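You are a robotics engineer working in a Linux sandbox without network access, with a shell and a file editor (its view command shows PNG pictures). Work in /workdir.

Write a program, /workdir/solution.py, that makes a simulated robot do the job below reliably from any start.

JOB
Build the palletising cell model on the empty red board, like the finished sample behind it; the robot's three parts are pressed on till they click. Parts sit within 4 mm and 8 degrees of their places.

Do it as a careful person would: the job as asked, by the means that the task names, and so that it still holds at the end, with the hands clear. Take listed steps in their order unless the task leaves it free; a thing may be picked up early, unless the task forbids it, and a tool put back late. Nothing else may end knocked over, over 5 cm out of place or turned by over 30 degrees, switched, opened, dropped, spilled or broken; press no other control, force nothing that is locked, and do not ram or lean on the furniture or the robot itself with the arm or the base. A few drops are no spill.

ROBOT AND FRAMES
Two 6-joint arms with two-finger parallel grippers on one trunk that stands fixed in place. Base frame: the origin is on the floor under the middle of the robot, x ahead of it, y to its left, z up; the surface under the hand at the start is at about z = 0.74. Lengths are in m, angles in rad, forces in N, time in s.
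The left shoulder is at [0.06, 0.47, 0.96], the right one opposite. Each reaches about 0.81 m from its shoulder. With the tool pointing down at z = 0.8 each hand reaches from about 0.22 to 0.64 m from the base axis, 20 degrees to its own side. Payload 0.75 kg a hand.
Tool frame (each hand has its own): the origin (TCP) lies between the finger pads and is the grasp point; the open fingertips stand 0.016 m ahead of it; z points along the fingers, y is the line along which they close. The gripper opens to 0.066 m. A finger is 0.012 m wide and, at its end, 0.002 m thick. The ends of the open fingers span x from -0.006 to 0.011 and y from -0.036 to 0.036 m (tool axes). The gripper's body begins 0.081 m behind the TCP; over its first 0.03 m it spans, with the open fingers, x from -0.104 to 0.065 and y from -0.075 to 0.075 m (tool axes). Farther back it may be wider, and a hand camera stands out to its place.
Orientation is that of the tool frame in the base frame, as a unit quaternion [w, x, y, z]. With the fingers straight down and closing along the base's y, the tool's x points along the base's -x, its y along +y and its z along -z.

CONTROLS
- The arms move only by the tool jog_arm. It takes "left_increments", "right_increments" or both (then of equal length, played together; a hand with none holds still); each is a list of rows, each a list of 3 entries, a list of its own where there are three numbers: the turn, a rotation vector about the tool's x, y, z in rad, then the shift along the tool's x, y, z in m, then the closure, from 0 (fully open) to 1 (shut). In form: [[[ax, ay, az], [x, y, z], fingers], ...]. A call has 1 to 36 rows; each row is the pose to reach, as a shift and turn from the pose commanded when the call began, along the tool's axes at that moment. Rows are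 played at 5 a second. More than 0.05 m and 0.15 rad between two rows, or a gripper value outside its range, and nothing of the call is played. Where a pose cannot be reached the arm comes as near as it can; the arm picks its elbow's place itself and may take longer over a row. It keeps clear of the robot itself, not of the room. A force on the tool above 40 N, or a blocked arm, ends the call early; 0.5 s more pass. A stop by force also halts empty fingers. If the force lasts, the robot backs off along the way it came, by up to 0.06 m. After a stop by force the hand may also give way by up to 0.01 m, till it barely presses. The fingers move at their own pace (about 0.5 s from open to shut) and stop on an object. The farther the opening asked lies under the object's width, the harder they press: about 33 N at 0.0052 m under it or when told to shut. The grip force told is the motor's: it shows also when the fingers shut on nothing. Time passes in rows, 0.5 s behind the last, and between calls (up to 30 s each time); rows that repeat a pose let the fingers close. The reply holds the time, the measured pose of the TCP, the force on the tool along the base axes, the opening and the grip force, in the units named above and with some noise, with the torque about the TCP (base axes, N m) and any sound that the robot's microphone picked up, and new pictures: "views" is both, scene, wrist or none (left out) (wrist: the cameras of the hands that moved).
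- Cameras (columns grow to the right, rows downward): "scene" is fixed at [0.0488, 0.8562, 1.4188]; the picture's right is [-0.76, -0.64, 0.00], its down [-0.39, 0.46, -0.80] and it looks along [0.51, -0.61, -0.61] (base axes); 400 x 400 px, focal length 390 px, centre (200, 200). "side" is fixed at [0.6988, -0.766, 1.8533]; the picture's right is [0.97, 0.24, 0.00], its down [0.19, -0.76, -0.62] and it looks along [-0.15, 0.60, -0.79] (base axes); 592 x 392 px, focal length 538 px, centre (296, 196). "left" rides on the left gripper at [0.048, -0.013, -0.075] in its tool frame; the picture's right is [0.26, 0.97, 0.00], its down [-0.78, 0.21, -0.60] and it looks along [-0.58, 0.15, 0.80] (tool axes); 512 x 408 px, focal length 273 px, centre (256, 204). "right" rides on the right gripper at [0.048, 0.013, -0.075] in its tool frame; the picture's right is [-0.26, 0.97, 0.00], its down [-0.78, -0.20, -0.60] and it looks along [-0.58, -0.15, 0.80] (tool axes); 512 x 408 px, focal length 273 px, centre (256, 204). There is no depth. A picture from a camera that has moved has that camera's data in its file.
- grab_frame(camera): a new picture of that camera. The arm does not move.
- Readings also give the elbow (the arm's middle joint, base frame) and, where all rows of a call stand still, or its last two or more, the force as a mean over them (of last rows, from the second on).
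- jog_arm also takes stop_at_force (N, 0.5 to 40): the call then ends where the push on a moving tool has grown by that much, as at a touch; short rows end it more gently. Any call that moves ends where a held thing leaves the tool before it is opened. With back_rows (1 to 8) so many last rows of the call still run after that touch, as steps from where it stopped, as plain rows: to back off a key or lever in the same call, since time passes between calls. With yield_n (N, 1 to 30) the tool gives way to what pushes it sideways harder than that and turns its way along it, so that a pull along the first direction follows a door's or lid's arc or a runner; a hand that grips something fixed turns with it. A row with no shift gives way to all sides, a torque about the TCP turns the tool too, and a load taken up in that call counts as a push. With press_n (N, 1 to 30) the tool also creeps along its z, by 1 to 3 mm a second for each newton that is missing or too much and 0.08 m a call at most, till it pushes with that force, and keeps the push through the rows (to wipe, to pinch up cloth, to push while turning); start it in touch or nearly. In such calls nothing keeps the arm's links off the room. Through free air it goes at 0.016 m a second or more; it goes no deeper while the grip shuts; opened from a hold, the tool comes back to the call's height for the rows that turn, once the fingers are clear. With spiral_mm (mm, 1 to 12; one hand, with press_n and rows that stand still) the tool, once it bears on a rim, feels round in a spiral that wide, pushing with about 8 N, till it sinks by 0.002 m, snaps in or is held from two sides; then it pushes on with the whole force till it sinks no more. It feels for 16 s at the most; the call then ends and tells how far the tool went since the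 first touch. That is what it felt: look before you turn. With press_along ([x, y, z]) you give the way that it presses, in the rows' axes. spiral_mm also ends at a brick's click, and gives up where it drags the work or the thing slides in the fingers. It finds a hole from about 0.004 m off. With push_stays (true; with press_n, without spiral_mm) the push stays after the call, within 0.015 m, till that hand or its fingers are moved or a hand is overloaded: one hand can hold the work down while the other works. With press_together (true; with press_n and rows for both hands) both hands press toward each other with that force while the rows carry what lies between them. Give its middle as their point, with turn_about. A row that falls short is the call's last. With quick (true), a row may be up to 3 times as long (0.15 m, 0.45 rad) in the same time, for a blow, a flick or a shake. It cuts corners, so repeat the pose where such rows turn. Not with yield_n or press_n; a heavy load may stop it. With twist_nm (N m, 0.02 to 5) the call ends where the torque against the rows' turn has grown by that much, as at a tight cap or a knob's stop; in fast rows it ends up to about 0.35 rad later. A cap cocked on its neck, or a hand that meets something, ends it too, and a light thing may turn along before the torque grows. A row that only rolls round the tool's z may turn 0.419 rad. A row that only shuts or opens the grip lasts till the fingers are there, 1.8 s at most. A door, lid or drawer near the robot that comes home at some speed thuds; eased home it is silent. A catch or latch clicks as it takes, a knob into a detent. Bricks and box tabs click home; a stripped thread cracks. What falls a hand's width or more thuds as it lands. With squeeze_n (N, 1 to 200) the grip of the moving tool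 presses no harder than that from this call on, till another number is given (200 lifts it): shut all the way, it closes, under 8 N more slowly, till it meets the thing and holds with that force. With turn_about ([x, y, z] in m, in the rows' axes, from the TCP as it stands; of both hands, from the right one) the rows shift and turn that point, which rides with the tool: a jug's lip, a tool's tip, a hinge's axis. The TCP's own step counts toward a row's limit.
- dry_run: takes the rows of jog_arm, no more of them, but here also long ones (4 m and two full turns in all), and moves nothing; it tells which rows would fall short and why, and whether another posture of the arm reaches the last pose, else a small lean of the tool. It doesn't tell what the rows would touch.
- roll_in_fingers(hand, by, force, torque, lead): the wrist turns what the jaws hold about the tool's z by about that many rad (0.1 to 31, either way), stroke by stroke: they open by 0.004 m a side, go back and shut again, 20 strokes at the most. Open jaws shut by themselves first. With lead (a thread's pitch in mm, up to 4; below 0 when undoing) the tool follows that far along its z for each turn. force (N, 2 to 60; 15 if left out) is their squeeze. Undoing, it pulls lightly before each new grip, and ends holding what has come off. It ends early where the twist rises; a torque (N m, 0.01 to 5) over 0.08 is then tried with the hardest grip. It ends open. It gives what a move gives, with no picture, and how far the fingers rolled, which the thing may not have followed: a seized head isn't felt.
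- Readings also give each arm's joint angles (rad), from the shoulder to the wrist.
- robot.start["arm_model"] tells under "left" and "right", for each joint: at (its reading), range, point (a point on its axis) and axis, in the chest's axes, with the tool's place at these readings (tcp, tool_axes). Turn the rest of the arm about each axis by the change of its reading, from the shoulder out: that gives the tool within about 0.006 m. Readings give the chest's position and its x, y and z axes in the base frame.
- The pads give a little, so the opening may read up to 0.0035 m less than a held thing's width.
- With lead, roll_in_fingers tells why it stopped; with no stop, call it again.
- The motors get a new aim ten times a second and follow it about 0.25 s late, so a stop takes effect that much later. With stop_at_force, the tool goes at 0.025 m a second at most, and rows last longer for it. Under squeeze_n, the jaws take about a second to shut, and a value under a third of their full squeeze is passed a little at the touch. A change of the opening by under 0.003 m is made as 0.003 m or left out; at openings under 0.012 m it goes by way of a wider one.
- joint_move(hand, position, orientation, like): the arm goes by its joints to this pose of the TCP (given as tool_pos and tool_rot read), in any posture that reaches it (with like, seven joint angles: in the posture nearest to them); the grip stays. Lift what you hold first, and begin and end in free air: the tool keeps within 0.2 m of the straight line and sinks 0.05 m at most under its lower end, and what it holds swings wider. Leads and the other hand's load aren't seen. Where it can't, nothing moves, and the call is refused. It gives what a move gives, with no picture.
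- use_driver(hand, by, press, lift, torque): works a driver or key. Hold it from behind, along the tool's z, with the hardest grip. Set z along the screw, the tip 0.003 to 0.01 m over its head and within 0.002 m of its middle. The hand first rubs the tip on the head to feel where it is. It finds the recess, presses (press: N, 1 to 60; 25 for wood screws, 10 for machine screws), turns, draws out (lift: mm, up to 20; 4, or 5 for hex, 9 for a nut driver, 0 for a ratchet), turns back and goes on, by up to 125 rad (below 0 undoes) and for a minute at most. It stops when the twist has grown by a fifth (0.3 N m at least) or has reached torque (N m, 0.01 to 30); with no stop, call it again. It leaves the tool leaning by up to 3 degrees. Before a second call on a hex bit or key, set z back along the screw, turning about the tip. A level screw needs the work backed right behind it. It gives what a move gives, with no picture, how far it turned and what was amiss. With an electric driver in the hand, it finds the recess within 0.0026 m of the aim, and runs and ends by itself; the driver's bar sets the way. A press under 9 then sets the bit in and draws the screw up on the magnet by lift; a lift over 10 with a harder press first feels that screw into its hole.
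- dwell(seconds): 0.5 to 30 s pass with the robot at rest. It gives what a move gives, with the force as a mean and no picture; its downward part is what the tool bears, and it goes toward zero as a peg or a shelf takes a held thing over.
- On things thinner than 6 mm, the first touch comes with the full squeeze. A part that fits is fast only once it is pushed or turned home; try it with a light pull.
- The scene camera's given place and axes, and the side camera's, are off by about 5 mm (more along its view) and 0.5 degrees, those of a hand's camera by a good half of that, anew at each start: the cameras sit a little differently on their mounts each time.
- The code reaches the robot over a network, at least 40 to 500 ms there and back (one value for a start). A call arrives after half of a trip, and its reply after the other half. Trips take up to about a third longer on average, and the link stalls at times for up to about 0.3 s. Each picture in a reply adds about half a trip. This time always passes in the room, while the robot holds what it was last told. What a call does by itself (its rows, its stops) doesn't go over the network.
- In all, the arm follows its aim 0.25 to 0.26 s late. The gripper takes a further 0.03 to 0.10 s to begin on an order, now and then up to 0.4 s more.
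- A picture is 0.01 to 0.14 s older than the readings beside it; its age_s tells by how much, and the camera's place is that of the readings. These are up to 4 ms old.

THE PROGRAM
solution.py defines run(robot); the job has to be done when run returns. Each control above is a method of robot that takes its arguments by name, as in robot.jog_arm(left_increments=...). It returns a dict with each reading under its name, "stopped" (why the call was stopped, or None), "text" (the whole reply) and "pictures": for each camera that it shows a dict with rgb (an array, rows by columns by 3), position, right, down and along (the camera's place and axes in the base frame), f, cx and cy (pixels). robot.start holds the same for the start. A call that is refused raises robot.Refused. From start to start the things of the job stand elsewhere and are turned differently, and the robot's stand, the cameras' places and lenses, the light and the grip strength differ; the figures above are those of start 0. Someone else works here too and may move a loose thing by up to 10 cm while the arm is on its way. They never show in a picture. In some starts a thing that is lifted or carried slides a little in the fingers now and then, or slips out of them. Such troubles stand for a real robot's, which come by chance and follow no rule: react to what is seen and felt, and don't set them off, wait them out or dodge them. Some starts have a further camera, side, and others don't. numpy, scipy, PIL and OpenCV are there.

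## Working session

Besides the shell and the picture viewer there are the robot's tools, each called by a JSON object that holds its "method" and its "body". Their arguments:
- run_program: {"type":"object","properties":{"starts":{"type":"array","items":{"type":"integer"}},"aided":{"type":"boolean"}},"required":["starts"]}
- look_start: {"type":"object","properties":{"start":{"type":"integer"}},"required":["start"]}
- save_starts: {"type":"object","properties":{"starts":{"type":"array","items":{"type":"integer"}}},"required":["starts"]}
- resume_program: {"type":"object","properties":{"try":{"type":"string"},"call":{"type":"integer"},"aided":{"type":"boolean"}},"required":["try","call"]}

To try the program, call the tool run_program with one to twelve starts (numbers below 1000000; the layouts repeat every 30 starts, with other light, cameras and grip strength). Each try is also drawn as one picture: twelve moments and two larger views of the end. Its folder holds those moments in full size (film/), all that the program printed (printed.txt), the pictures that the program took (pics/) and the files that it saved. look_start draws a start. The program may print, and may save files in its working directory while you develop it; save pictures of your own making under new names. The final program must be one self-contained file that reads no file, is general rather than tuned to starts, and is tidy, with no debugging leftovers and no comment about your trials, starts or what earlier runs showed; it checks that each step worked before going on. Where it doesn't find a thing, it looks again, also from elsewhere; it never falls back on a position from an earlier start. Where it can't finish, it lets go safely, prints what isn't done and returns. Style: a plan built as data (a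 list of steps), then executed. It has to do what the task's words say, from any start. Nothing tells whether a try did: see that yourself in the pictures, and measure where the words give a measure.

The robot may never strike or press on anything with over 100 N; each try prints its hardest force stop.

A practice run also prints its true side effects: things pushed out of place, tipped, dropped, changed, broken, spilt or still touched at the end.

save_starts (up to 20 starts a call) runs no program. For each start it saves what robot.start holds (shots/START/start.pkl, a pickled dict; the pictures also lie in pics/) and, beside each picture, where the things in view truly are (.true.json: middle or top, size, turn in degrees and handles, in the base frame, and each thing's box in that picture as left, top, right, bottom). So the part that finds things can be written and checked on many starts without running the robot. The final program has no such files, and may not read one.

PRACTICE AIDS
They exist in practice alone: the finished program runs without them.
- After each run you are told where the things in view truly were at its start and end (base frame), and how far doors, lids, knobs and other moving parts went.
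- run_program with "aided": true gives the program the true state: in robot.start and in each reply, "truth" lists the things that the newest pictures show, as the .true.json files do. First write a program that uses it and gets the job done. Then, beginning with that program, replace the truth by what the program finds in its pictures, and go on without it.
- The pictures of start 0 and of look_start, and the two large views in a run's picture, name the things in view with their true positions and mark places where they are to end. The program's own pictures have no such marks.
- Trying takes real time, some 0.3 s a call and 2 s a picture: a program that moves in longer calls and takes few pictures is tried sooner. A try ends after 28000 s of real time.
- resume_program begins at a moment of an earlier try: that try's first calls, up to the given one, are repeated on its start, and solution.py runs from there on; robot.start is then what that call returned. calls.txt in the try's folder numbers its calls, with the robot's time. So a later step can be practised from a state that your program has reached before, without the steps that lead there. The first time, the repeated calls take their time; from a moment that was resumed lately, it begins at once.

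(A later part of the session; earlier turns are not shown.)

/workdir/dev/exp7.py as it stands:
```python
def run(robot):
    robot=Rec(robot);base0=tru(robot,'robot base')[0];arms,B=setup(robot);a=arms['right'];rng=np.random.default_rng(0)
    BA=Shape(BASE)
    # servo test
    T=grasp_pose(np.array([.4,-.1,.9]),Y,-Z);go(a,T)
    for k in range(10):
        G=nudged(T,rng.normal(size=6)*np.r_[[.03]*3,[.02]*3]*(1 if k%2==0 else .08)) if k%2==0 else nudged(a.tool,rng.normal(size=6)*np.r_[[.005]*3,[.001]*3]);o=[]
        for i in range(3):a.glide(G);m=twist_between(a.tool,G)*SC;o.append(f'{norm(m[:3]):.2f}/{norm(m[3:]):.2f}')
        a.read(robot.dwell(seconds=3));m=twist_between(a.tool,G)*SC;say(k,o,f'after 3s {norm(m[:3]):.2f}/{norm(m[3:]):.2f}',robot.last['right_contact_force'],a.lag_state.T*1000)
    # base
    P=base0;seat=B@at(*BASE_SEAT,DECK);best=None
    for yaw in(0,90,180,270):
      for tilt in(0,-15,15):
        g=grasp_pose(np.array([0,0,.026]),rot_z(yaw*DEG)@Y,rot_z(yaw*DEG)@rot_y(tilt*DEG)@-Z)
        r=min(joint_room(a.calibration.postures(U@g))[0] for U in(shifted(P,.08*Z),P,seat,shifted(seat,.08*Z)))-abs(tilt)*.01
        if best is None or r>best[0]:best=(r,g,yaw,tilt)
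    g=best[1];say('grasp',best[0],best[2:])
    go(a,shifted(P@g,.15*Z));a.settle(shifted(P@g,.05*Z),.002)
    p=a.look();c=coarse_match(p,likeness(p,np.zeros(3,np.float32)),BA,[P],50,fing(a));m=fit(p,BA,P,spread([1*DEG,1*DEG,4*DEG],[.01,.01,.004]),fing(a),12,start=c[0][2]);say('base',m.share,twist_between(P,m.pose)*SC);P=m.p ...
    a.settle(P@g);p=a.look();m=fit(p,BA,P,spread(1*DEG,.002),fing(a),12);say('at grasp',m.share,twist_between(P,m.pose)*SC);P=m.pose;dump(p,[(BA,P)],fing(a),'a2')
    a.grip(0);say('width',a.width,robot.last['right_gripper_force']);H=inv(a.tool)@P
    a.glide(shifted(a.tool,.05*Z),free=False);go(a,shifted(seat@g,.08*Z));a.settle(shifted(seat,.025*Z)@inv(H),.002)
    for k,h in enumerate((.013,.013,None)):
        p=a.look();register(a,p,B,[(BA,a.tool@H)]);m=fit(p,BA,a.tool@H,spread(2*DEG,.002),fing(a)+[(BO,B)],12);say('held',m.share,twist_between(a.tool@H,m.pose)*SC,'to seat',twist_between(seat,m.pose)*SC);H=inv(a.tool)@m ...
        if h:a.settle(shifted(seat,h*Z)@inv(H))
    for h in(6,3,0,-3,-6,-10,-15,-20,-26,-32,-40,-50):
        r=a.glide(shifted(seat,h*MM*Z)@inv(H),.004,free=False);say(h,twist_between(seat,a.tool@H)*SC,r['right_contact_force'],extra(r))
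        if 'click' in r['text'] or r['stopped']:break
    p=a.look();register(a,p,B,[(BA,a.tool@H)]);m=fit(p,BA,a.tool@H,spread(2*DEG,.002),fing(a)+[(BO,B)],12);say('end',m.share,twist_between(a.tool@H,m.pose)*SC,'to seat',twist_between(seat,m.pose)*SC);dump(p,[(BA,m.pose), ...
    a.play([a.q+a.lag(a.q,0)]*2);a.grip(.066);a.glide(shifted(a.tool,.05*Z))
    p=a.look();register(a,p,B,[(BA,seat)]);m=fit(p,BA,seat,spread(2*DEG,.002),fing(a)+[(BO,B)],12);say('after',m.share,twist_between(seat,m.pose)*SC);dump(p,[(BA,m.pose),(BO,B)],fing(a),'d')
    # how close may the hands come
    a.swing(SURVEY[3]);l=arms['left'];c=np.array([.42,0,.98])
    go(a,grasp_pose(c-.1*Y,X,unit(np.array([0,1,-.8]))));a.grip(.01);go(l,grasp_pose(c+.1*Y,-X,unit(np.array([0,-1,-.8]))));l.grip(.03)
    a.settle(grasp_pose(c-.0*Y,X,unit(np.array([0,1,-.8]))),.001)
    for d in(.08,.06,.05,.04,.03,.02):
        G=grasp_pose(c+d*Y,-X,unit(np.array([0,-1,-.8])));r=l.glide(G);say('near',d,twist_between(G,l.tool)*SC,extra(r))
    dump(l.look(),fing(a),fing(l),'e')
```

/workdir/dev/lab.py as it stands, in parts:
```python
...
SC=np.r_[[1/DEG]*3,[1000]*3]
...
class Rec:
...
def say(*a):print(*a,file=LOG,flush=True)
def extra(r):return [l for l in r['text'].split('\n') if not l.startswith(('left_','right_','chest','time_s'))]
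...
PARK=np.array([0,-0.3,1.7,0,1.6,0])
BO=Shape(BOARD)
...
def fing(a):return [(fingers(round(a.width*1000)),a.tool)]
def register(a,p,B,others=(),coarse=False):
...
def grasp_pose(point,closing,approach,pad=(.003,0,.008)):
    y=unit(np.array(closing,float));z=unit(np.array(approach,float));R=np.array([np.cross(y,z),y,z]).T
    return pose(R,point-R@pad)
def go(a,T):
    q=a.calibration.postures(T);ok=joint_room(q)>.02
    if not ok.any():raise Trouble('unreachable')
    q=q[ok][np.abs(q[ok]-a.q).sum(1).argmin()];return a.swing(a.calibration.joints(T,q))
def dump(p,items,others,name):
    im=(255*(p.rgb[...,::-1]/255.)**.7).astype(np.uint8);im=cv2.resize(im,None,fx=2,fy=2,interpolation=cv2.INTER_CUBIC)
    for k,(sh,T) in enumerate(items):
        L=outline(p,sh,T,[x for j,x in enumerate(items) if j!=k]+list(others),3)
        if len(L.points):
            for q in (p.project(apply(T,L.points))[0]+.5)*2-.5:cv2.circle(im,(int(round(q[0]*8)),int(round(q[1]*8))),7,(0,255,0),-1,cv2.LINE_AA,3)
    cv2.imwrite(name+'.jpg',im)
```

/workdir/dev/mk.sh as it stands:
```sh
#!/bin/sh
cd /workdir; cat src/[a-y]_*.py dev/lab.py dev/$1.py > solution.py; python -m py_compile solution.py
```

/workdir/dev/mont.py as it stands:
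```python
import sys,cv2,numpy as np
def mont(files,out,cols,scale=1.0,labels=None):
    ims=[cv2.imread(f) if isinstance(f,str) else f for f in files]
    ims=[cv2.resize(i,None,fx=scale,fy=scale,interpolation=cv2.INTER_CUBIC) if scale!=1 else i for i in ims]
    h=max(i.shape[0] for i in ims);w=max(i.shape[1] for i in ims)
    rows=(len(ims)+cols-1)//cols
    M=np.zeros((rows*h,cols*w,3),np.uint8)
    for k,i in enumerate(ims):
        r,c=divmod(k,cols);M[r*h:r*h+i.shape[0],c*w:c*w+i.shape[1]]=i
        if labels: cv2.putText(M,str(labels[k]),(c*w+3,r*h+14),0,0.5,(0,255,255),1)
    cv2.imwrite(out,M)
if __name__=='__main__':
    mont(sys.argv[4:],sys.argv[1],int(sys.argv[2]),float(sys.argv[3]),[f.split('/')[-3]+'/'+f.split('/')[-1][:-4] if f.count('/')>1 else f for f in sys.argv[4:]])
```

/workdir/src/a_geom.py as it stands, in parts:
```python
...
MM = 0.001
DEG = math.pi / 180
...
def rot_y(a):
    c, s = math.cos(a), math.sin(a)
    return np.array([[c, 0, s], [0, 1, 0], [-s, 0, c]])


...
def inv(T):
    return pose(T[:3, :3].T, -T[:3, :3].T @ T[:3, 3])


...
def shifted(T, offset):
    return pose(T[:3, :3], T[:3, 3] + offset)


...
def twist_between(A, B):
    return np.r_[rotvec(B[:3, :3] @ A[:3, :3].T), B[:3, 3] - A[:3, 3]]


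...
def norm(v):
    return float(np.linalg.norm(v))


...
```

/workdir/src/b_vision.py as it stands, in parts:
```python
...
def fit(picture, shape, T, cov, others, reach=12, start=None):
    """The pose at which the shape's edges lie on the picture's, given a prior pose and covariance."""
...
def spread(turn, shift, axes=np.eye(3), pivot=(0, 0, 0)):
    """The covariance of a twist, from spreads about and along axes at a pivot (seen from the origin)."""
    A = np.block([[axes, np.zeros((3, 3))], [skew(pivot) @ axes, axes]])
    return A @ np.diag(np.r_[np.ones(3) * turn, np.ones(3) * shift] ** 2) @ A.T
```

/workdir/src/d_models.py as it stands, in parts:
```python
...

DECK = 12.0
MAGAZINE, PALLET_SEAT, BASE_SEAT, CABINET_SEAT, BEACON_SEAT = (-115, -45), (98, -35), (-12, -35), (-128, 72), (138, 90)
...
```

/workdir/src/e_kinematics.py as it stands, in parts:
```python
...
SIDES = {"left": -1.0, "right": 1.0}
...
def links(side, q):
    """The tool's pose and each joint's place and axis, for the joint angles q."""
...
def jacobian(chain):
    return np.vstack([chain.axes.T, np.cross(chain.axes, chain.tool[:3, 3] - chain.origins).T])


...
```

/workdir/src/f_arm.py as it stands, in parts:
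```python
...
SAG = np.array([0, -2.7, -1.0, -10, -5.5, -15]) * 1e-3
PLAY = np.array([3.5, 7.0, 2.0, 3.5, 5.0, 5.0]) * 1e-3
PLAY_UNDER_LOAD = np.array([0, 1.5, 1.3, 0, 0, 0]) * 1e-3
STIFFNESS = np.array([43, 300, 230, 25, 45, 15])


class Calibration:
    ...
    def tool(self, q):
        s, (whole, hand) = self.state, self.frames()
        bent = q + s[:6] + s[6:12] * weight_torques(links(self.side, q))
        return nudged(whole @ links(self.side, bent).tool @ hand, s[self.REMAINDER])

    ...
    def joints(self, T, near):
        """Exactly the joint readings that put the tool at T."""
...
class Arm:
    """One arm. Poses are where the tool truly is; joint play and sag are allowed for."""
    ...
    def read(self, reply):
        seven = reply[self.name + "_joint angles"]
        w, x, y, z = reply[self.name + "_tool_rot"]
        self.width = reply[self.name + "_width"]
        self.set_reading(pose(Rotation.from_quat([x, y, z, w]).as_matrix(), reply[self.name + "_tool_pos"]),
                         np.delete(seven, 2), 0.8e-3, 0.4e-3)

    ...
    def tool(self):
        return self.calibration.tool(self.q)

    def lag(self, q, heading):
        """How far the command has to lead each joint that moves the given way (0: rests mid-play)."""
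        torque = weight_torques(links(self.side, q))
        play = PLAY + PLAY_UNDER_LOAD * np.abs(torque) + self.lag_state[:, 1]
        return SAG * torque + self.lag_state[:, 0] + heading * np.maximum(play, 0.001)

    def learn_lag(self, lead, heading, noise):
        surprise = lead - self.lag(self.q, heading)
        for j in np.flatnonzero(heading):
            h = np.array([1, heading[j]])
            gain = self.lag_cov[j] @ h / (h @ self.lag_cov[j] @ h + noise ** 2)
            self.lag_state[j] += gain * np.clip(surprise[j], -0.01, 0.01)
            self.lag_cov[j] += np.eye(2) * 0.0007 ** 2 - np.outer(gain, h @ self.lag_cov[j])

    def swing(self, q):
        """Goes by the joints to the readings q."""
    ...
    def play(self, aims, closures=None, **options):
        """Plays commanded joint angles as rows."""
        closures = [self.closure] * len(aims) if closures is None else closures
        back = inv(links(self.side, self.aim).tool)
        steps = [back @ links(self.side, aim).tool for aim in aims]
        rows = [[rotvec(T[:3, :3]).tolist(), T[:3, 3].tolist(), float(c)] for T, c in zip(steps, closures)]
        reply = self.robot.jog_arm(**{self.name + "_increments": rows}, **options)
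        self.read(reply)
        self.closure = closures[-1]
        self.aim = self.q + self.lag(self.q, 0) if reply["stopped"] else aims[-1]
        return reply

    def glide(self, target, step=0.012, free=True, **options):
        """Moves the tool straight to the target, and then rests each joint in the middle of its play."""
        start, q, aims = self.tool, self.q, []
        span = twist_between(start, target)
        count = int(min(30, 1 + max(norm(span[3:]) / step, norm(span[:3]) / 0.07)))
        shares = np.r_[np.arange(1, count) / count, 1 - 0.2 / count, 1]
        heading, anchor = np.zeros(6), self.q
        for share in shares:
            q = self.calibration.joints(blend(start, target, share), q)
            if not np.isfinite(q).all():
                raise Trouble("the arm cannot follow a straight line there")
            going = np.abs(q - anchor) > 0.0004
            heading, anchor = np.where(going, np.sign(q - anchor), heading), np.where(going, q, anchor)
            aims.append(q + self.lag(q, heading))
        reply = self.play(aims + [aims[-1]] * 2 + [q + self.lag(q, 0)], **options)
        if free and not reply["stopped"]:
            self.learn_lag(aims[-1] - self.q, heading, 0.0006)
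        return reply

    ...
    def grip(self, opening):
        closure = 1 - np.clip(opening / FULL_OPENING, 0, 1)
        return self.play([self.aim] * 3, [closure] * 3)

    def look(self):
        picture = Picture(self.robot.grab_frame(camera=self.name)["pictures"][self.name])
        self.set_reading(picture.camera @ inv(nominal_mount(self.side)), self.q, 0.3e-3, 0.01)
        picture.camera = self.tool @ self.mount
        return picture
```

```bash
cd /workdir
python - <<'E'
s=open('src/f_arm.py').read()
s=s.replace("PLAY = np.array([3.5, 7.0, 2.0, 3.5, 5.0, 5.0]) * 1e-3","PLAY = np.array([2.8, 5.5, 0.5, 2.5, 3.0, 3.5]) * 1e-3")
s=s.replace("np.array([0, 1.5, 1.3, 0, 0, 0])","np.array([0, 1.5, 1.1, 0, 0, 0])")
s=s.replace("STIFFNESS = np.array([43, 300, 230, 25, 45, 15])\n","AIM_NOISE = np.array([1.3, 2.0, 3.5, 2.0, 3.0, 2.0]) * 1e-3\nWORTH_MOVING = np.array([0.5, 0.8, 1.2, 1.5, 1.5, 2.5]) * 1e-3\n")
s=s.replace("np.delete(seven, 2), 0.8e-3, 0.4e-3)","np.delete(seven, 2), 0.9e-3, 0.6e-3)")
s=s.replace("def learn_lag(self, lead, heading, noise):","def learn_lag(self, lead, heading):").replace("+ noise ** 2)\n            self.lag_state","+ AIM_NOISE[j] ** 2)\n            self.lag_state")
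s=s.replace("np.eye(2) * 0.0007 ** 2 - np.outer","np.eye(2) * 0.0003 ** 2 - np.outer").replace("self.learn_lag(aims[-1] - self.q, heading, 0.0006)","self.learn_lag(aims[-1] - self.q, heading)")
s=s.replace("going = np.abs(q - anchor) > 0.0004","going = np.abs(q - anchor) > WORTH_MOVING")
s=s.replace("""self.aim = self.q + self.lag(self.q, 0) if reply["stopped"] else aims[-1]""","""self.aim = self.q if "now the measured one" in reply["text"] else aims[-1]""")
open('src/f_arm.py','w').write(s)
s=open('dev/exp7.py').read()
s=s.replace("for i in range(3):a.glide(G);m=twist_between(a.tool,G)*SC;o.append(f'{norm(m[:3]):.2f}/{norm(m[3:]):.2f}')","for i in range(4):a.glide(G);m=twist_between(a.tool,G)*SC;o.append(f'{norm(m[3:5]):.1f}/{m[5]:.1f}')").replace("a.lag_state.T*1000)","(a.lag_state.T*1000).ravel().round())")
i=s.index("    for h in(6,3,0");j=s.index("    p=a.look();register(a,p,B,[(BA,a.tool@H)]);m=fit(p,BA,a.tool@H,spread(2*DEG,.002),fing(a)+[(BO,B)],12);say('end'")
s=s[:i]+"""    r=a.glide(shifted(seat,4*MM*Z)@inv(H),.004,free=False);say(twist_between(seat,a.tool@H)*SC,r['right_contact_force'],extra(r)[1:])
    for n in(6,10,14,18,22,26,30):
        r=a.play([a.aim]*10,press_n=n,press_along=(a.tool[:3,:3].T@-Z).tolist());say(n,twist_between(seat,a.tool@H)*SC,r['right_contact_force'],extra(r)[1:],[k for k in r if not k.startswith(('left','right'))])
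        if 'click' in r['text'] or r['stopped']:break
    a.play([a.aim]*2);say('still',twist_between(seat,a.tool@H)*SC,robot.last['right_contact_force'])
"""+s[j:s.index("    # how close")]
open('dev/exp7.py','w').write(s)
E
dev/mk.sh exp7
```

```text
(no output)
```

{"method": "run_program", "body": {"starts": [1,12], "aided": true}}

```text
start 1: the program ran to its end; ended at 204 s after 111 calls; force stops 1, the hardest at 43 N; side effects: none; picture: runs/016_start1/film.png
truly, at the start (base frame, m): model board middle [0.469, 0.01, 0.755], turned -89.0 degrees; magazine post middle [0.583, 0.397, 0.798], turned -93.0 degrees; model fence middle [0.61, -0.227, 0.789], turned -23.0 degrees; magazine post middle [0.58, 0.349, 0.798], turned -93.0 degrees; model fence middle [0.59, -0.273, 0.789], turned -23.0 degrees; magazine post middle [0.578, 0.302, 0.798], turned -93.0 degrees; model fence middle [0.571, -0.319, 0.789], turned -23.0 degrees; model beacon middle [0.575, 0.254, 0.798], turned -93.0 degrees; model pallet middle [0.415, -0.288, 0.748], turned -100.0 degrees; model cabinet middle [0.438, 0.286, 0.783], turned 165.0 degrees; model wheel middle [0.487, 0.358, 0.752], turned 147.0 degrees; model wheel middle [0.337, 0.304, 0.752], turned -97.0 degrees; model wheel middle [0.712, 0.37, 0.752], turned 139.0 degrees; model wheel middle [0.302, 0.08, 0.752], turned 15.0 degrees; model wheel middle [0.368, 0.442, 0.752], turned 100.0 degrees; robot base middle [0.287, -0.253, 0.763], turned 136.0 degrees
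truly, at the end (base frame, m): model board middle [0.475, 0.016, 0.755], turned -89.0 degrees; magazine post middle [0.583, 0.397, 0.798], turned -93.0 degrees; model fence middle [0.61, -0.227, 0.789], turned -23.0 degrees; magazine post middle [0.58, 0.349, 0.798], turned -93.0 degrees; model fence middle [0.59, -0.273, 0.789], turned -23.0 degrees; magazine post middle [0.578, 0.302, 0.798], turned -93.0 degrees; model fence middle [0.571, -0.319, 0.789], turned -23.0 degrees; model beacon middle [0.575, 0.254, 0.798], turned -93.0 degrees; model pallet middle [0.415, -0.288, 0.748], turned -100.0 degrees; model cabinet middle [0.438, 0.286, 0.783], turned 165.0 degrees; model wheel middle [0.487, 0.358, 0.752], turned 147.0 degrees; model wheel middle [0.337, 0.304, 0.752], turned -97.0 degrees; model wheel middle [0.712, 0.37, 0.752], turned 139.0 degrees; model wheel middle [0.302, 0.08, 0.752], turned 15.0 degrees; model wheel middle [0.368, 0.442, 0.752], turned 100.0 degrees; robot base middle [0.439, 0.027, 0.78], turned -89.0 degrees

start 12: the program ran to its end; ended at 218 s after 110 calls; force stops 1, the hardest at 40 N; side effects: none; picture: runs/016_start12/film.png
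truly, at the start (base frame, m): model board middle [0.438, -0.015, 0.755], turned -85.0 degrees; magazine post middle [0.574, 0.35, 0.798], turned -88.0 degrees; model fence middle [0.584, -0.245, 0.789], turned 9.0 degrees; magazine post middle [0.575, 0.302, 0.798], turned -88.0 degrees; model fence middle [0.592, -0.295, 0.789], turned 9.0 degrees; magazine post middle [0.576, 0.254, 0.798], turned -88.0 degrees; model fence middle [0.6, -0.344, 0.789], turned 9.0 degrees; model beacon middle [0.578, 0.206, 0.798], turned -88.0 degrees; model pallet middle [0.441, -0.257, 0.748], turned -99.0 degrees; model cabinet middle [0.3, 0.217, 0.783], turned 112.0 degrees; model wheel middle [0.68, 0.303, 0.752], turned -72.0 degrees; model wheel middle [0.367, 0.31, 0.752], turned -135.0 degrees; model wheel middle [0.576, 0.465, 0.752], turned -28.0 degrees; model wheel middle [0.44, 0.215, 0.752], turned -108.0 degrees; model wheel middle [0.453, 0.431, 0.752], turned 10.0 degrees; robot base middle [0.401, -0.341, 0.763], turned -37.0 degrees
truly, at the end (base frame, m): model board middle [0.443, -0.01, 0.755], turned -86.0 degrees; magazine post middle [0.574, 0.35, 0.798], turned -88.0 degrees; model fence middle [0.584, -0.245, 0.789], turned 9.0 degrees; magazine post middle [0.575, 0.302, 0.798], turned -88.0 degrees; model fence middle [0.592, -0.295, 0.789], turned 9.0 degrees; magazine post middle [0.576, 0.254, 0.798], turned -88.0 degrees; model fence middle [0.6, -0.344, 0.789], turned 9.0 degrees; model beacon middle [0.578, 0.206, 0.798], turned -88.0 degrees; model pallet middle [0.441, -0.257, 0.748], turned -99.0 degrees; model cabinet middle [0.3, 0.217, 0.783], turned 112.0 degrees; model wheel middle [0.68, 0.303, 0.752], turned -72.0 degrees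; model wheel middle [0.367, 0.31, 0.752], turned -135.0 degrees; model wheel middle [0.576, 0.465, 0.752], turned -28.0 degrees; model wheel middle [0.44, 0.215, 0.752], turned -108.0 degrees; model wheel middle [0.453, 0.431, 0.752], turned 10.0 degrees; robot base middle [0.407, -0.001, 0.78], turned -86.0 degrees
```

```bash
cd /workdir; for d in $(ls -d runs/* | tail -2); do cat $d/log.txt | grep -v "^reg" | cut -c1-420| sed 's/  */ /g'; done
```

```text
0 ['0.5/1.3', '0.2/0.8', '0.3/-0.4', '0.7/0.6'] after 3s 0.13/0.55 [-1.2, -1.2, -2.1] [-0. -1. -1. -0. 2. -1. 0. 1. -1. -0. -1. 1.]
1 ['1.1/-1.1', '0.4/0.8', '0.3/-0.6', '0.9/0.2'] after 3s 0.14/0.81 [3.2, 3.7, 0.4] [ 0. -1. -1. 0. 2. -1. 0. -0. -1. 0. -1. 1.]
2 ['0.7/-0.6', '0.1/-0.5', '0.3/-0.1', '0.4/-0.1'] after 3s 0.11/0.44 [2.7, 2.4, 0.3] [ 0. -1. -1. -0. 0. 0. 0. 0. -1. 0. -2. 2.]
3 ['0.8/0.3', '0.6/0.1', '0.5/-0.3', '0.1/-0.8'] after 3s 0.08/1.15 [-0.1, 0.8, -1.3] [ 0. -1. -1. -0. -1. 1. 1. 0. -1. 0. -2. 1.]
4 ['0.6/0.0', '0.9/-0.1', '0.3/-0.1', '0.4/-0.4'] after 3s 0.15/1.13 [-1.6, -1.4, -1.8] [-0. -1. -0. 0. -1. 1. 1. 2. 1. 1. -1. 1.]
5 ['0.7/0.3', '0.7/0.8', '0.5/-2.8', '0.6/1.4'] after 3s 0.13/1.13 [1.1, 0.4, -1.7] [ 0. -2. 1. -1. -1. 2. 1. 0. 0. 2. -1. 1.]
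6 ['0.7/-1.6', '0.5/1.0', '0.5/0.6', '1.6/0.3'] after 3s 0.23/1.33 [3.5, 4.3, 1.3] [ 1. -1. 0. -1. -1. 2. 1. 1. 1. 1. -1. 1.]
7 ['0.8/-1.2', '1.1/1.1', '0.1/-1.2', '0.0/-1.4'] after 3s 0.18/1.85 [-2.5, -3.1, -2.2] [ 1. -1. 0. -1. -2. 2. 1. 1. -1. 1. -1. 1.]
8 ['0.7/-1.1', '0.7/-0.3', '0.9/0.6', '0.4/0.3'] after 3s 0.20/0.47 [-0.8, -1.6, -2.0] [ 1. 0. -0. 2. -0. 1. 0. 0. -2. 0. -1. 0.]
9 ['0.9/0.3', '0.5/-0.1', '0.3/-0.4', '0.6/-0.5'] after 3s 0.19/0.91 [-2.8, -2.4, -2.1] [ 0. 1. -1. 1. 0. 0. 1. 1. -1. 1. -1. 1.]
grasp 0.05075694681701651 (0, 15)
base 0.6319742132115648 [-0.13 -0.05 -0.08 0.01 1.23 -3.95]
at grasp 0.6227434593525184 [ 0.84 0.04 -0.01 -0.17 0.08 -0.22]
width 0.0395 32.6
held 0.45481043532614335 [-0.05 0.39 -0.42 -0.42 -0.29 -0.08] to seat [-0.18 -0. -0.33 1.53 -0.35 25.31]
held 0.37963079052423226 [ 1.07 0.55 -1.82 -0.25 0.74 0.37] to seat [ 1.14 0.45 -1.7 -0.14 0.33 13.37]
held 0.4190929302655333 [-1.39 -0.22 1.76 -0.01 -1.08 -0.79] to seat [-1.4 -0.12 1.86 0.05 -1.13 13.61]
[ 0.3 -0.21 -0.12 0.45 1.59 8.03] [-5.4, -5.4, -1.6] []
6 [ 0.39 -0.32 -0.04 0.86 1.89 8.06] [-6.8, -10.2, 9.6] [] ['stopped', 'text', 'time_s', 'chest position', 'chest axes', 'truth', 'pictures']
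10 [ 0.42 -0.35 -0.02 0.94 1.98 8.01] [-7.0, -10.7, 13.7] [] ['stopped', 'text', 'time_s', 'chest position', 'chest axes', 'truth', 'pictures']
14 [ 0.9 -0.73 0.28 2.28 3.65 8.29] [-5.5, -7.8, 16.4] [] ['stopped', 'text', 'time_s', 'chest position', 'chest axes', 'truth', 'pictures']
18 [ 1.22 -0.92 0.25 3.25 4.85 8.17] [-8.0, -12.6, 19.7] [] ['stopped', 'text', 'time_s', 'chest position', 'chest axes', 'truth', 'pictures']
22 [ 1.46 -1.09 0.29 3.71 5.88 7.58] [-10.5, -14.0, 22.6] [] ['stopped', 'text', 'time_s', 'chest position', 'chest axes', 'truth', 'pictures']
26 [ 2.13 -1.39 0.06 5.08 8.37 6.81] [-12.4, -17.8, 26.3] [] ['stopped', 'text', 'time_s', 'chest position', 'chest axes', 'truth', 'pictures']
30 [ 2.42 -1.23 -0.25 4.87 10.01 -3.25] [-7.9, -8.1, -0.9] ['heard: snap', 'stops so far: 1, the hardest at 43 N', 'stopped in row 10 (right hand): the force on the tool passed its limit at 43 N (the readings are from after the stop); the commanded pose is now the measured one'] ['stopped', 'text', 'time_s', 'chest position', 'chest axes', 'heard', 'stops so far', 'stopped in row 10 (right hand)', 'truth', 'pictures
still [ 2.4 -1.2 -0.26 4.78 9.97 -3.18] [-7.9, -8.4, -0.9]
end 0.42601680394204056 [ 0.1 2.63 0.03 -1.15 -1.01 3.42] to seat [ 2.38 1.41 -0.25 3.71 8.24 0.3 ]
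after 0.5188656616129819 [-0.76 -0.94 -0.18 5.66 6.91 9.56]
0 ['1.2/0.2', '0.4/0.1', '0.3/0.6', '0.2/0.3'] after 3s 0.14/0.17 [3.0, 3.4, 1.0] [ 1. -0. -1. -0. -0. 1. -1. 0. 0. 1. 0. -1.]
1 ['0.1/-0.6', '0.2/-0.8', '0.5/-0.1', '0.7/0.1'] after 3s 0.10/0.61 [4.3, 5.9, -0.1] [ 1. 1. -1. -0. 1. 1. -1. 1. -0. 2. -0. -1.]
2 ['0.7/0.9', '0.9/-0.3', '0.4/0.2', '0.4/-0.0'] after 3s 0.12/0.42 [1.9, 2.7, -0.2] [ 0. 0. -1. 1. -0. -0. -1. -0. 0. 1. -1. -3.]
3 ['1.1/-0.6', '0.2/-0.7', '0.1/-0.6', '0.3/-0.5'] after 3s 0.08/0.88 [2.2, 2.4, -1.4] [-0. 1. -1. 1. -1. -0. -0. -0. -0. 1. -1. -3.]
4 ['0.8/-0.2', '0.7/0.7', '0.4/-0.4', '0.6/0.7'] after 3s 0.16/0.53 [-1.1, -0.3, -1.0] [ 0. 1. -1. 1. -1. -0. -1. -0. -1. 1. -1. -3.]
5 ['0.8/1.6', '0.5/1.5', '0.8/1.0', '0.5/0.3'] after 3s 0.10/0.32 [-0.7, -0.7, -1.5] [ 0. -0. -2. 1. -1. 0. -1. -1. 1. 1. -1. -3.]
6 ['0.4/-1.9', '0.4/-0.0', '1.7/-1.7', '0.1/2.1'] after 3s 0.12/2.04 [5.0, 5.0, 1.0] [ 1. 1. -2. 1. -1. 1. -1. 1. 1. 1. -0. -3.]
7 ['0.3/0.4', '1.4/0.3', '0.8/-0.3', '0.9/-1.0'] after 3s 0.12/1.94 [-4.0, -4.1, -1.9] [ 1. -0. -0. 0. -0. 1. -1. 1. 2. -0. -2. -3.]
8 ['1.3/-0.3', '0.8/-0.4', '1.5/0.8', '0.9/0.2'] after 3s 0.15/0.98 [4.0, 3.5, 0.3] [ 0. -1. 0. 0. -0. 2. -1. 2. 3. -0. -0. -3.]
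9 ['0.5/0.8', '0.2/0.8', '0.2/0.5', '0.1/0.4'] after 3s 0.13/0.32 [2.0, 3.8, -0.4] [ 0. -2. 1. 1. -0. 1. -1. 2. 3. -1. -1. -2.]
grasp 0.1909730664314441 (0, 15)
base 0.6672266354160239 [-0.03 -0.39 0.2 1.1 0.99 -6.97]
at grasp 0.5761144613230403 [-0.18 -0.13 0.1 -0.51 0.44 -0.09]
width 0.0394 32.8
held 0.5579063035079178 [ 0.16 0.12 0.19 -0.19 -0.49 -0.63] to seat [-0.34 0.88 0.04 -0.36 -3.16 22.68]
held 0.5186811135247733 [ 0.3 0.67 -1.04 -0.43 -0.43 -1.17] to seat [ 0.21 0.83 -0.84 -1.39 -0.68 12.64]
held 0.5197988663654425 [-0.04 0.11 -0.18 -0.07 -0.04 -0.07] to seat [-0. 0.22 -0.38 -0.59 0.06 13.83]
[-0.05 0.07 -0.14 -0.38 -0.7 5.58] [-1.0, -1.7, -0.9] []
6 [ 0.46 -0.02 -0.25 0.33 0.4 5.98] [-1.7, -4.5, 8.5] [] ['stopped', 'text', 'time_s', 'chest position', 'chest axes', 'truth', 'pictures']
10 [ 0.51 -0.08 -0.19 0.36 0.47 5.96] [-0.2, -1.1, 11.5] [] ['stopped', 'text', 'time_s', 'chest position', 'chest axes', 'truth', 'pictures']
14 [ 0.92 -0.41 -0.2 1.67 1.48 6.16] [-3.2, -5.6, 17.8] [] ['stopped', 'text', 'time_s', 'chest position', 'chest axes', 'truth', 'pictures']
18 [ 0.99 -0.42 -0.17 1.94 1.52 6.18] [-5.4, -8.8, 19.2] [] ['stopped', 'text', 'time_s', 'chest position', 'chest axes', 'truth', 'pictures']
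22 [ 1.56 -0.77 -0.18 2.99 4.14 -1.23] [-8.3, -11.8, 26.6] [] ['stopped', 'text', 'time_s', 'chest position', 'chest axes', 'truth', 'pictures']
26 [ 1.6 -0.77 -0.17 3.01 4.19 -1.33] [-10.9, -14.3, 28.5] [] ['stopped', 'text', 'time_s', 'chest position', 'chest axes', 'truth', 'pictures']
30 [ 2.29 -1.03 -0.56 4.65 6.73 -3.87] [3.7, 5.5, 5.0] ['heard: snap', 'stops so far: 1, the hardest at 40 N', 'stopped in row 10 (right hand): the force on the tool passed its limit at 40 N (the readings are from after the stop); the commanded pose is now the measured one'] ['stopped', 'text', 'time_s', 'chest position', 'chest axes', 'heard', 'stops so far', 'stopped in row 10 (right hand)', 'truth', 'pictures']
still [ 2.32 -1.08 -0.58 4.64 6.71 -3.92] [4.7, 5.9, 1.9]
end 0.4834195006286828 [-3.66 0.45 1.31 0.64 -3.33 2.1 ] to seat [-0.98 -0.49 0.62 1.46 -0.46 0.44]
after 0.5162673669970951 [-1.11 -2.39 0.32 1.67 -0.71 1.3 ]
```

```bash
cd /workdir; ls runs/016_start12/pics runs/016_start12/film | head -40 | tr '\n' ' '; python - <<'E'
import sys,glob,cv2;sys.path.insert(0,'dev')
from mont import mont
f=sorted(glob.glob('runs/016_start12/pics/*right.png'))[-4:]+sorted(glob.glob('runs/012_start1/pics/*right.png'))[-2:]
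mont([(255*(cv2.imread(x)[20:260,130:370]/255)**.6).astype('uint8') for x in f],'view/a.png',3,2,[x[5:8]+x[-14:] for x in f])
E
```

```text
runs/016_start12/film: 00_0s.png 01_16s.png 02_34s.png 03_50s.png 04_67s.png 05_84s.png 06_95s.png 07_114s.png 08_137s.png 09_164s.png 10_193s.png 11_218s.png  runs/016_start12/pics: 000_left.json 000_left.png 000_right.json 000_right.png 000_scene.json 000_scene.png 000_side.json 000_side.png 009_left.json 009_left.png 012_left.json 012_left.png 017_right.json 017_right.png 021_right.json 021_right.png 096_right.json 096_right.png 103_right.json 103_right.png 110_right.json 110_right.png 117_right.json 117_right.png 124_right.json 
```

View /workdir/view/a.png

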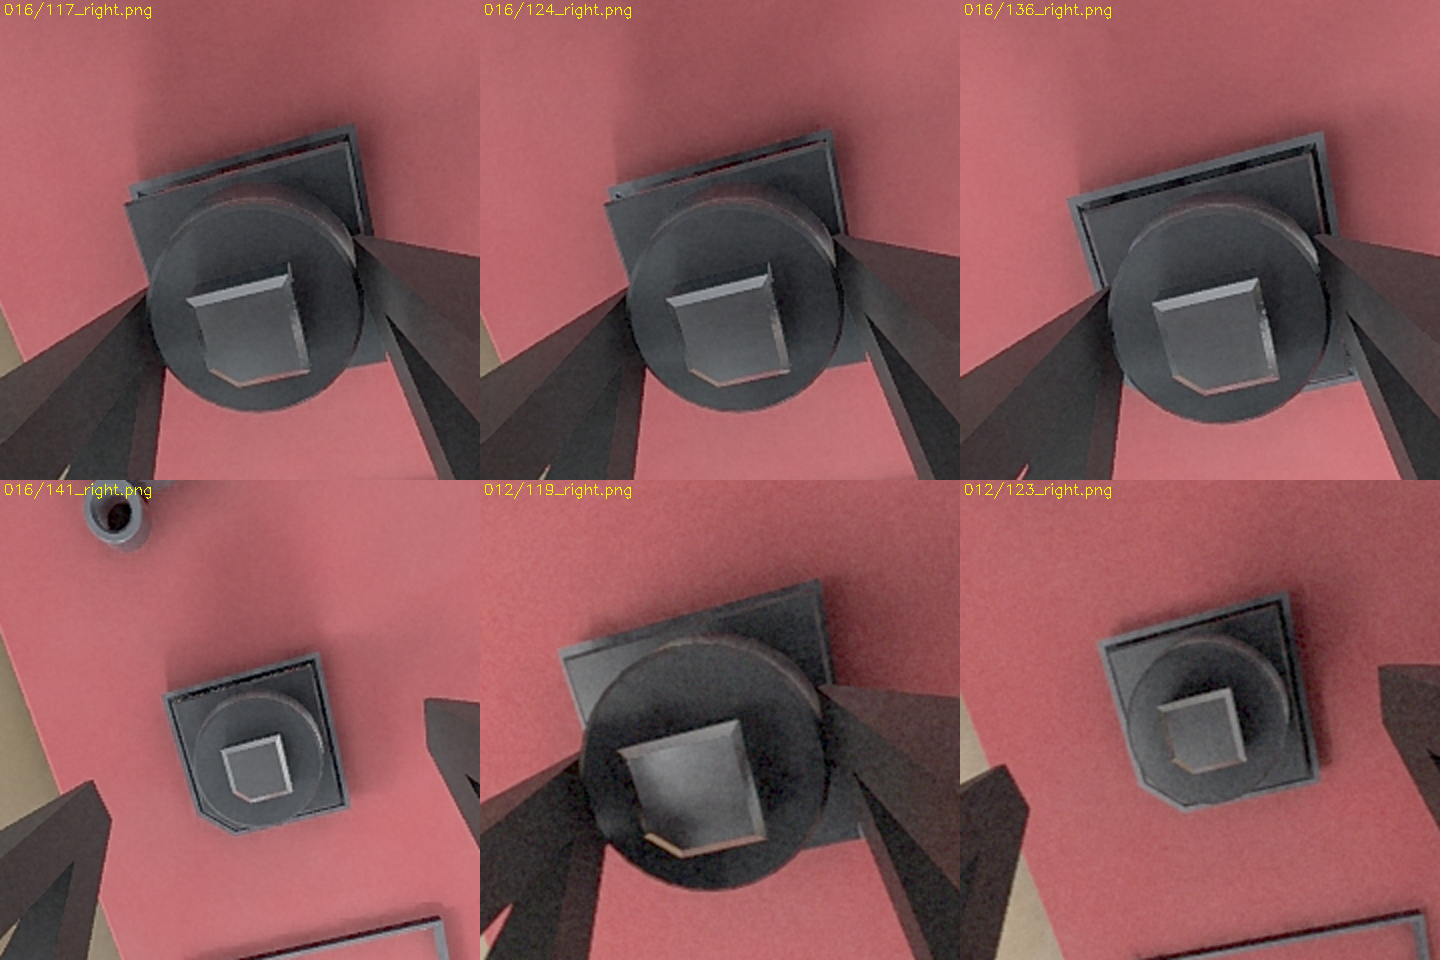

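```bash
cd /workdir
sed -i 's/^DECK = 12.0/DECK = 16.0/' src/d_models.py
cat > dev/exp8.py <<'E'
def run(robot):
    robot=Rec(robot);arms={h:Arm(robot,h) for h in SIDES};a=arms['right'];D=[];rng=np.random.default_rng(0)
    l=arms['left'];T=l.tool;T[2,3]=1.1;l.swing(l.calibration.joints(T,l.q));l.swing(PARK)
    a.swing(PARK);a.grip(0)
    for tilt,p in((0,[.45,-.52]),(30,[.62,-.55])):
        G=grasp_pose(np.array([*p,.745]),Y,rot_y(-tilt*DEG)@-Z);go(a,shifted(G,.1*Z));a.glide(shifted(G,.03*Z));a.glide(shifted(G,-.008*Z),.004,free=False);q0=a.q.copy()
        J=jacobian(links(1,q0));K=np.array([43,265,227,100,100,30])
        for i in range(45):
            F=np.r_[0,0,0,rng.normal(size=2)*[3,1],-rng.uniform(8,24)];F[:3]=rng.normal(size=3)*.15
            aim=q0+a.lag(q0,0)+J.T@F/K;n=int(2+np.abs(aim-a.aim).max()/.02)
            r=a.play([a.aim+(aim-a.aim)*t for t in np.linspace(0,1,n)[1:]]+[aim]*2);D.append((tilt,aim,a.q.copy(),np.r_[r['right_moment'],r['right_contact_force']],F,r['stopped']))
        a.play([a.aim+(q0-a.aim)*t for t in np.linspace(0,1,6)[1:]]);a.glide(shifted(G,.15*Z),free=False)
    pickle.dump(D,open('d.pkl','wb'))
E
dev/mk.sh exp8
```

```text
(no output)
```

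{"method": "run_program", "body": {"starts": [2]}}

```text
start 2: the program ran to its end; ended at 159 s after 104 calls; force stops 0; side effects: none; picture: runs/017_start2/film.png
truly, at the start (base frame, m): model board middle [0.509, 0.029, 0.755], turned -93.0 degrees; magazine post middle [0.533, 0.482, 0.798], turned -84.0 degrees; model fence middle [0.612, -0.196, 0.789], turned -1.0 degrees; magazine post middle [0.538, 0.434, 0.798], turned -84.0 degrees; model fence middle [0.61, -0.246, 0.789], turned -1.0 degrees; magazine post middle [0.543, 0.386, 0.798], turned -84.0 degrees; model fence middle [0.609, -0.296, 0.789], turned -1.0 degrees; model beacon middle [0.548, 0.338, 0.798], turned -84.0 degrees; model pallet middle [0.492, -0.218, 0.748], turned -98.0 degrees; model cabinet middle [0.329, 0.087, 0.783], turned -140.0 degrees; model wheel middle [0.57, 0.252, 0.752], turned 81.0 degrees; model wheel middle [0.493, 0.266, 0.752], turned -61.0 degrees; model wheel middle [0.674, 0.441, 0.752], turned -141.0 degrees; model wheel middle [0.342, 0.18, 0.752], turned -132.0 degrees; model wheel middle [0.369, 0.252, 0.752], turned 65.0 degrees; robot base middle [0.428, -0.309, 0.763], turned 16.0 degrees
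truly, at the end (base frame, m): model board middle [0.509, 0.029, 0.755], turned -93.0 degrees; magazine post middle [0.533, 0.482, 0.798], turned -84.0 degrees; model fence middle [0.612, -0.196, 0.789], turned -1.0 degrees; magazine post middle [0.538, 0.434, 0.798], turned -84.0 degrees; model fence middle [0.61, -0.246, 0.789], turned -1.0 degrees; magazine post middle [0.543, 0.386, 0.798], turned -84.0 degrees; model fence middle [0.609, -0.296, 0.789], turned -1.0 degrees; model beacon middle [0.548, 0.338, 0.798], turned -84.0 degrees; model pallet middle [0.492, -0.218, 0.748], turned -98.0 degrees; model cabinet middle [0.329, 0.087, 0.783], turned -140.0 degrees; model wheel middle [0.57, 0.252, 0.752], turned 81.0 degrees; model wheel middle [0.493, 0.266, 0.752], turned -61.0 degrees; model wheel middle [0.674, 0.441, 0.752], turned -141.0 degrees; model wheel middle [0.342, 0.18, 0.752], turned -132.0 degrees; model wheel middle [0.369, 0.252, 0.752], turned 65.0 degrees; robot base middle [0.428, -0.309, 0.763], turned 16.0 degrees
```

```bash
cd /workdir; d=$(ls -d runs/* | tail -1); cat > /tmp/a.py <<E
import sys;sys.path.insert(0,'/workdir/dev')
from core import *
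np.set_printoptions(precision=2,suppress=True,linewidth=200)
DD=pickle.load(open('$d/d.pkl','rb'))
for tilt in(0,30):
    D=[d for d in DD if d[0]==tilt and not d[5]];L=np.array([d[1]-d[2] for d in D]);W=np.array([d[3] for d in D]);Q=np.array([d[2] for d in D]);J=jacobian(links(1,Q.mean(0)))
    print(tilt,len(D),'q sd',Q.std(0)*1e3,'lead sd',L.std(0)*1e3,'W mean',W.mean(0),'asked',np.mean([d[4] for d in D],0))
    A=np.c_[L,np.ones(len(L))];c=np.linalg.lstsq(A,W,rcond=None)[0];print(c.T.round(1),(W-A@c).std(0));print('J^T *',(J.T@c[:6].T).round(0))
    tau=W@J
    print([ (np.polyfit(L[:,j],tau[:,j],1).round(1).tolist(),round(np.corrcoef(L[:,j],tau[:,j])[0,1],2)) for j in range(6)])
    print('read vs asked',np.linalg.lstsq(np.c_[[d[4][3:] for d in D],np.ones(len(D))],W[:,3:],rcond=None)[0].T)
E
python /tmp/a.py | sed 's/  */ /g'
```

```text
0 45 q sd [2. 0.77 1.42 5.53 2.51 3.98] lead sd [9.39 7.94 7.5 6.38 7.09 4.73] W mean [-0.02 -0.02 0.03 2.53 -0.07 12.16] asked [ 0. 0.02 -0.02 0.03 0.02 -16.4 ]
[[ 0.9 -1.3 0.3 -7.7 -1.1 -3.2 -0. ]
 [ 7.3 6.7 -21.9 2.5 7.8 -1. 0. ]
 [ -10.6 -0.9 1. 10.8 -0. 8.6 -0. ]
 [ 58.6 -92.7 223.1 2.4 640.7 -23. 0.5]
 [-302.5 17.4 27.4 -146.3 -129. 36.2 -0.6]
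 [ 123.3 434.9 143. -110.6 -279. 14. 8.8]] [0.05 0.27 0.04 3.28 0.78 1.98]
J^T * [[-126. 1. 23. -46. -19. 22.]
 [ -61. -146. -123. 41. -15. -1.]
 [ -57. -36. -143. 14. -221. 8.]
 [ -29. 0. 8. -32. -8. -4.]
 [ -12. 25. -65. -3. -123. 4.]
 [ 11. 1. -1. -11. 0. -9.]]
[([-156.2, -0.2], np.float64(-0.97)), ([-229.6, -3.5], np.float64(-0.84)), ([-297.2, -1.7], np.float64(-0.78)), ([-64.6, 0.0], np.float64(-0.89)), ([-154.5, -0.1], np.float64(-0.9)), ([-9.5, -0.0], np.float64(-0.52))]
read vs asked [[-1.58 0.79 -0.07 1.34]
 [-0.14 -3.07 0. 0.01]
 [ 0.04 0.35 -0.73 0.24]]
30 45 q sd [ 1.02 1.65 2.91 8.48 3.21 11.66] lead sd [13.76 9.36 8.16 8.74 8.37 10.01] W mean [-0.01 -0.04 0. 3.39 -1.22 13.72] asked [ 0.02 -0.02 0.02 -0.68 0. -17.01]
[[ -5.3 6.8 -1. 3.2 -5.7 -1.5 -0.1]
 [ -0.7 12. 2.3 13.7 -15.9 12.4 -0.1]
 [ -4.1 2. 4.3 11.2 -1.8 12.1 -0. ]
 [ -81.7 -189.1 569.2 177. 658.7 182.4 -6.4]
 [-259. 28. -113.4 -83.1 -126. -20.6 1.1]
 [ 19.9 421.1 -18.4 -52.1 -258.6 16.7 9.5]] [0.09 0.24 0.07 3.63 1.09 1.97]
J^T * [[-155. 2. -13. -21. -19. 15.]
 [ -6. -186. -104. 5. -6. -34.]
 [ 6. -47. -213. -41. -190. -63.]
 [ -16. 5. 2. -8. 3. -8.]
 [ -14. 7. -95. -14. -107. -19.]
 [ 1. 2. -4. -8. -1. -11.]]
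[([-150.6, -0.4], np.float64(-0.97)), ([-268.1, -4.0], np.float64(-0.91)), ([-405.4, -0.5], np.float64(-0.9)), ([-13.8, 0.2], np.float64(-0.39)), ([-161.8, -0.4], np.float64(-0.9)), ([-4.9, -0.0], np.float64(-0.67))]
read vs asked [[ -1.7 -1.38 -1.12 -16.73]
 [ -0.2 -3.43 0.24 2.79]
 [ 0.24 0.31 -0.66 2.69]]
```

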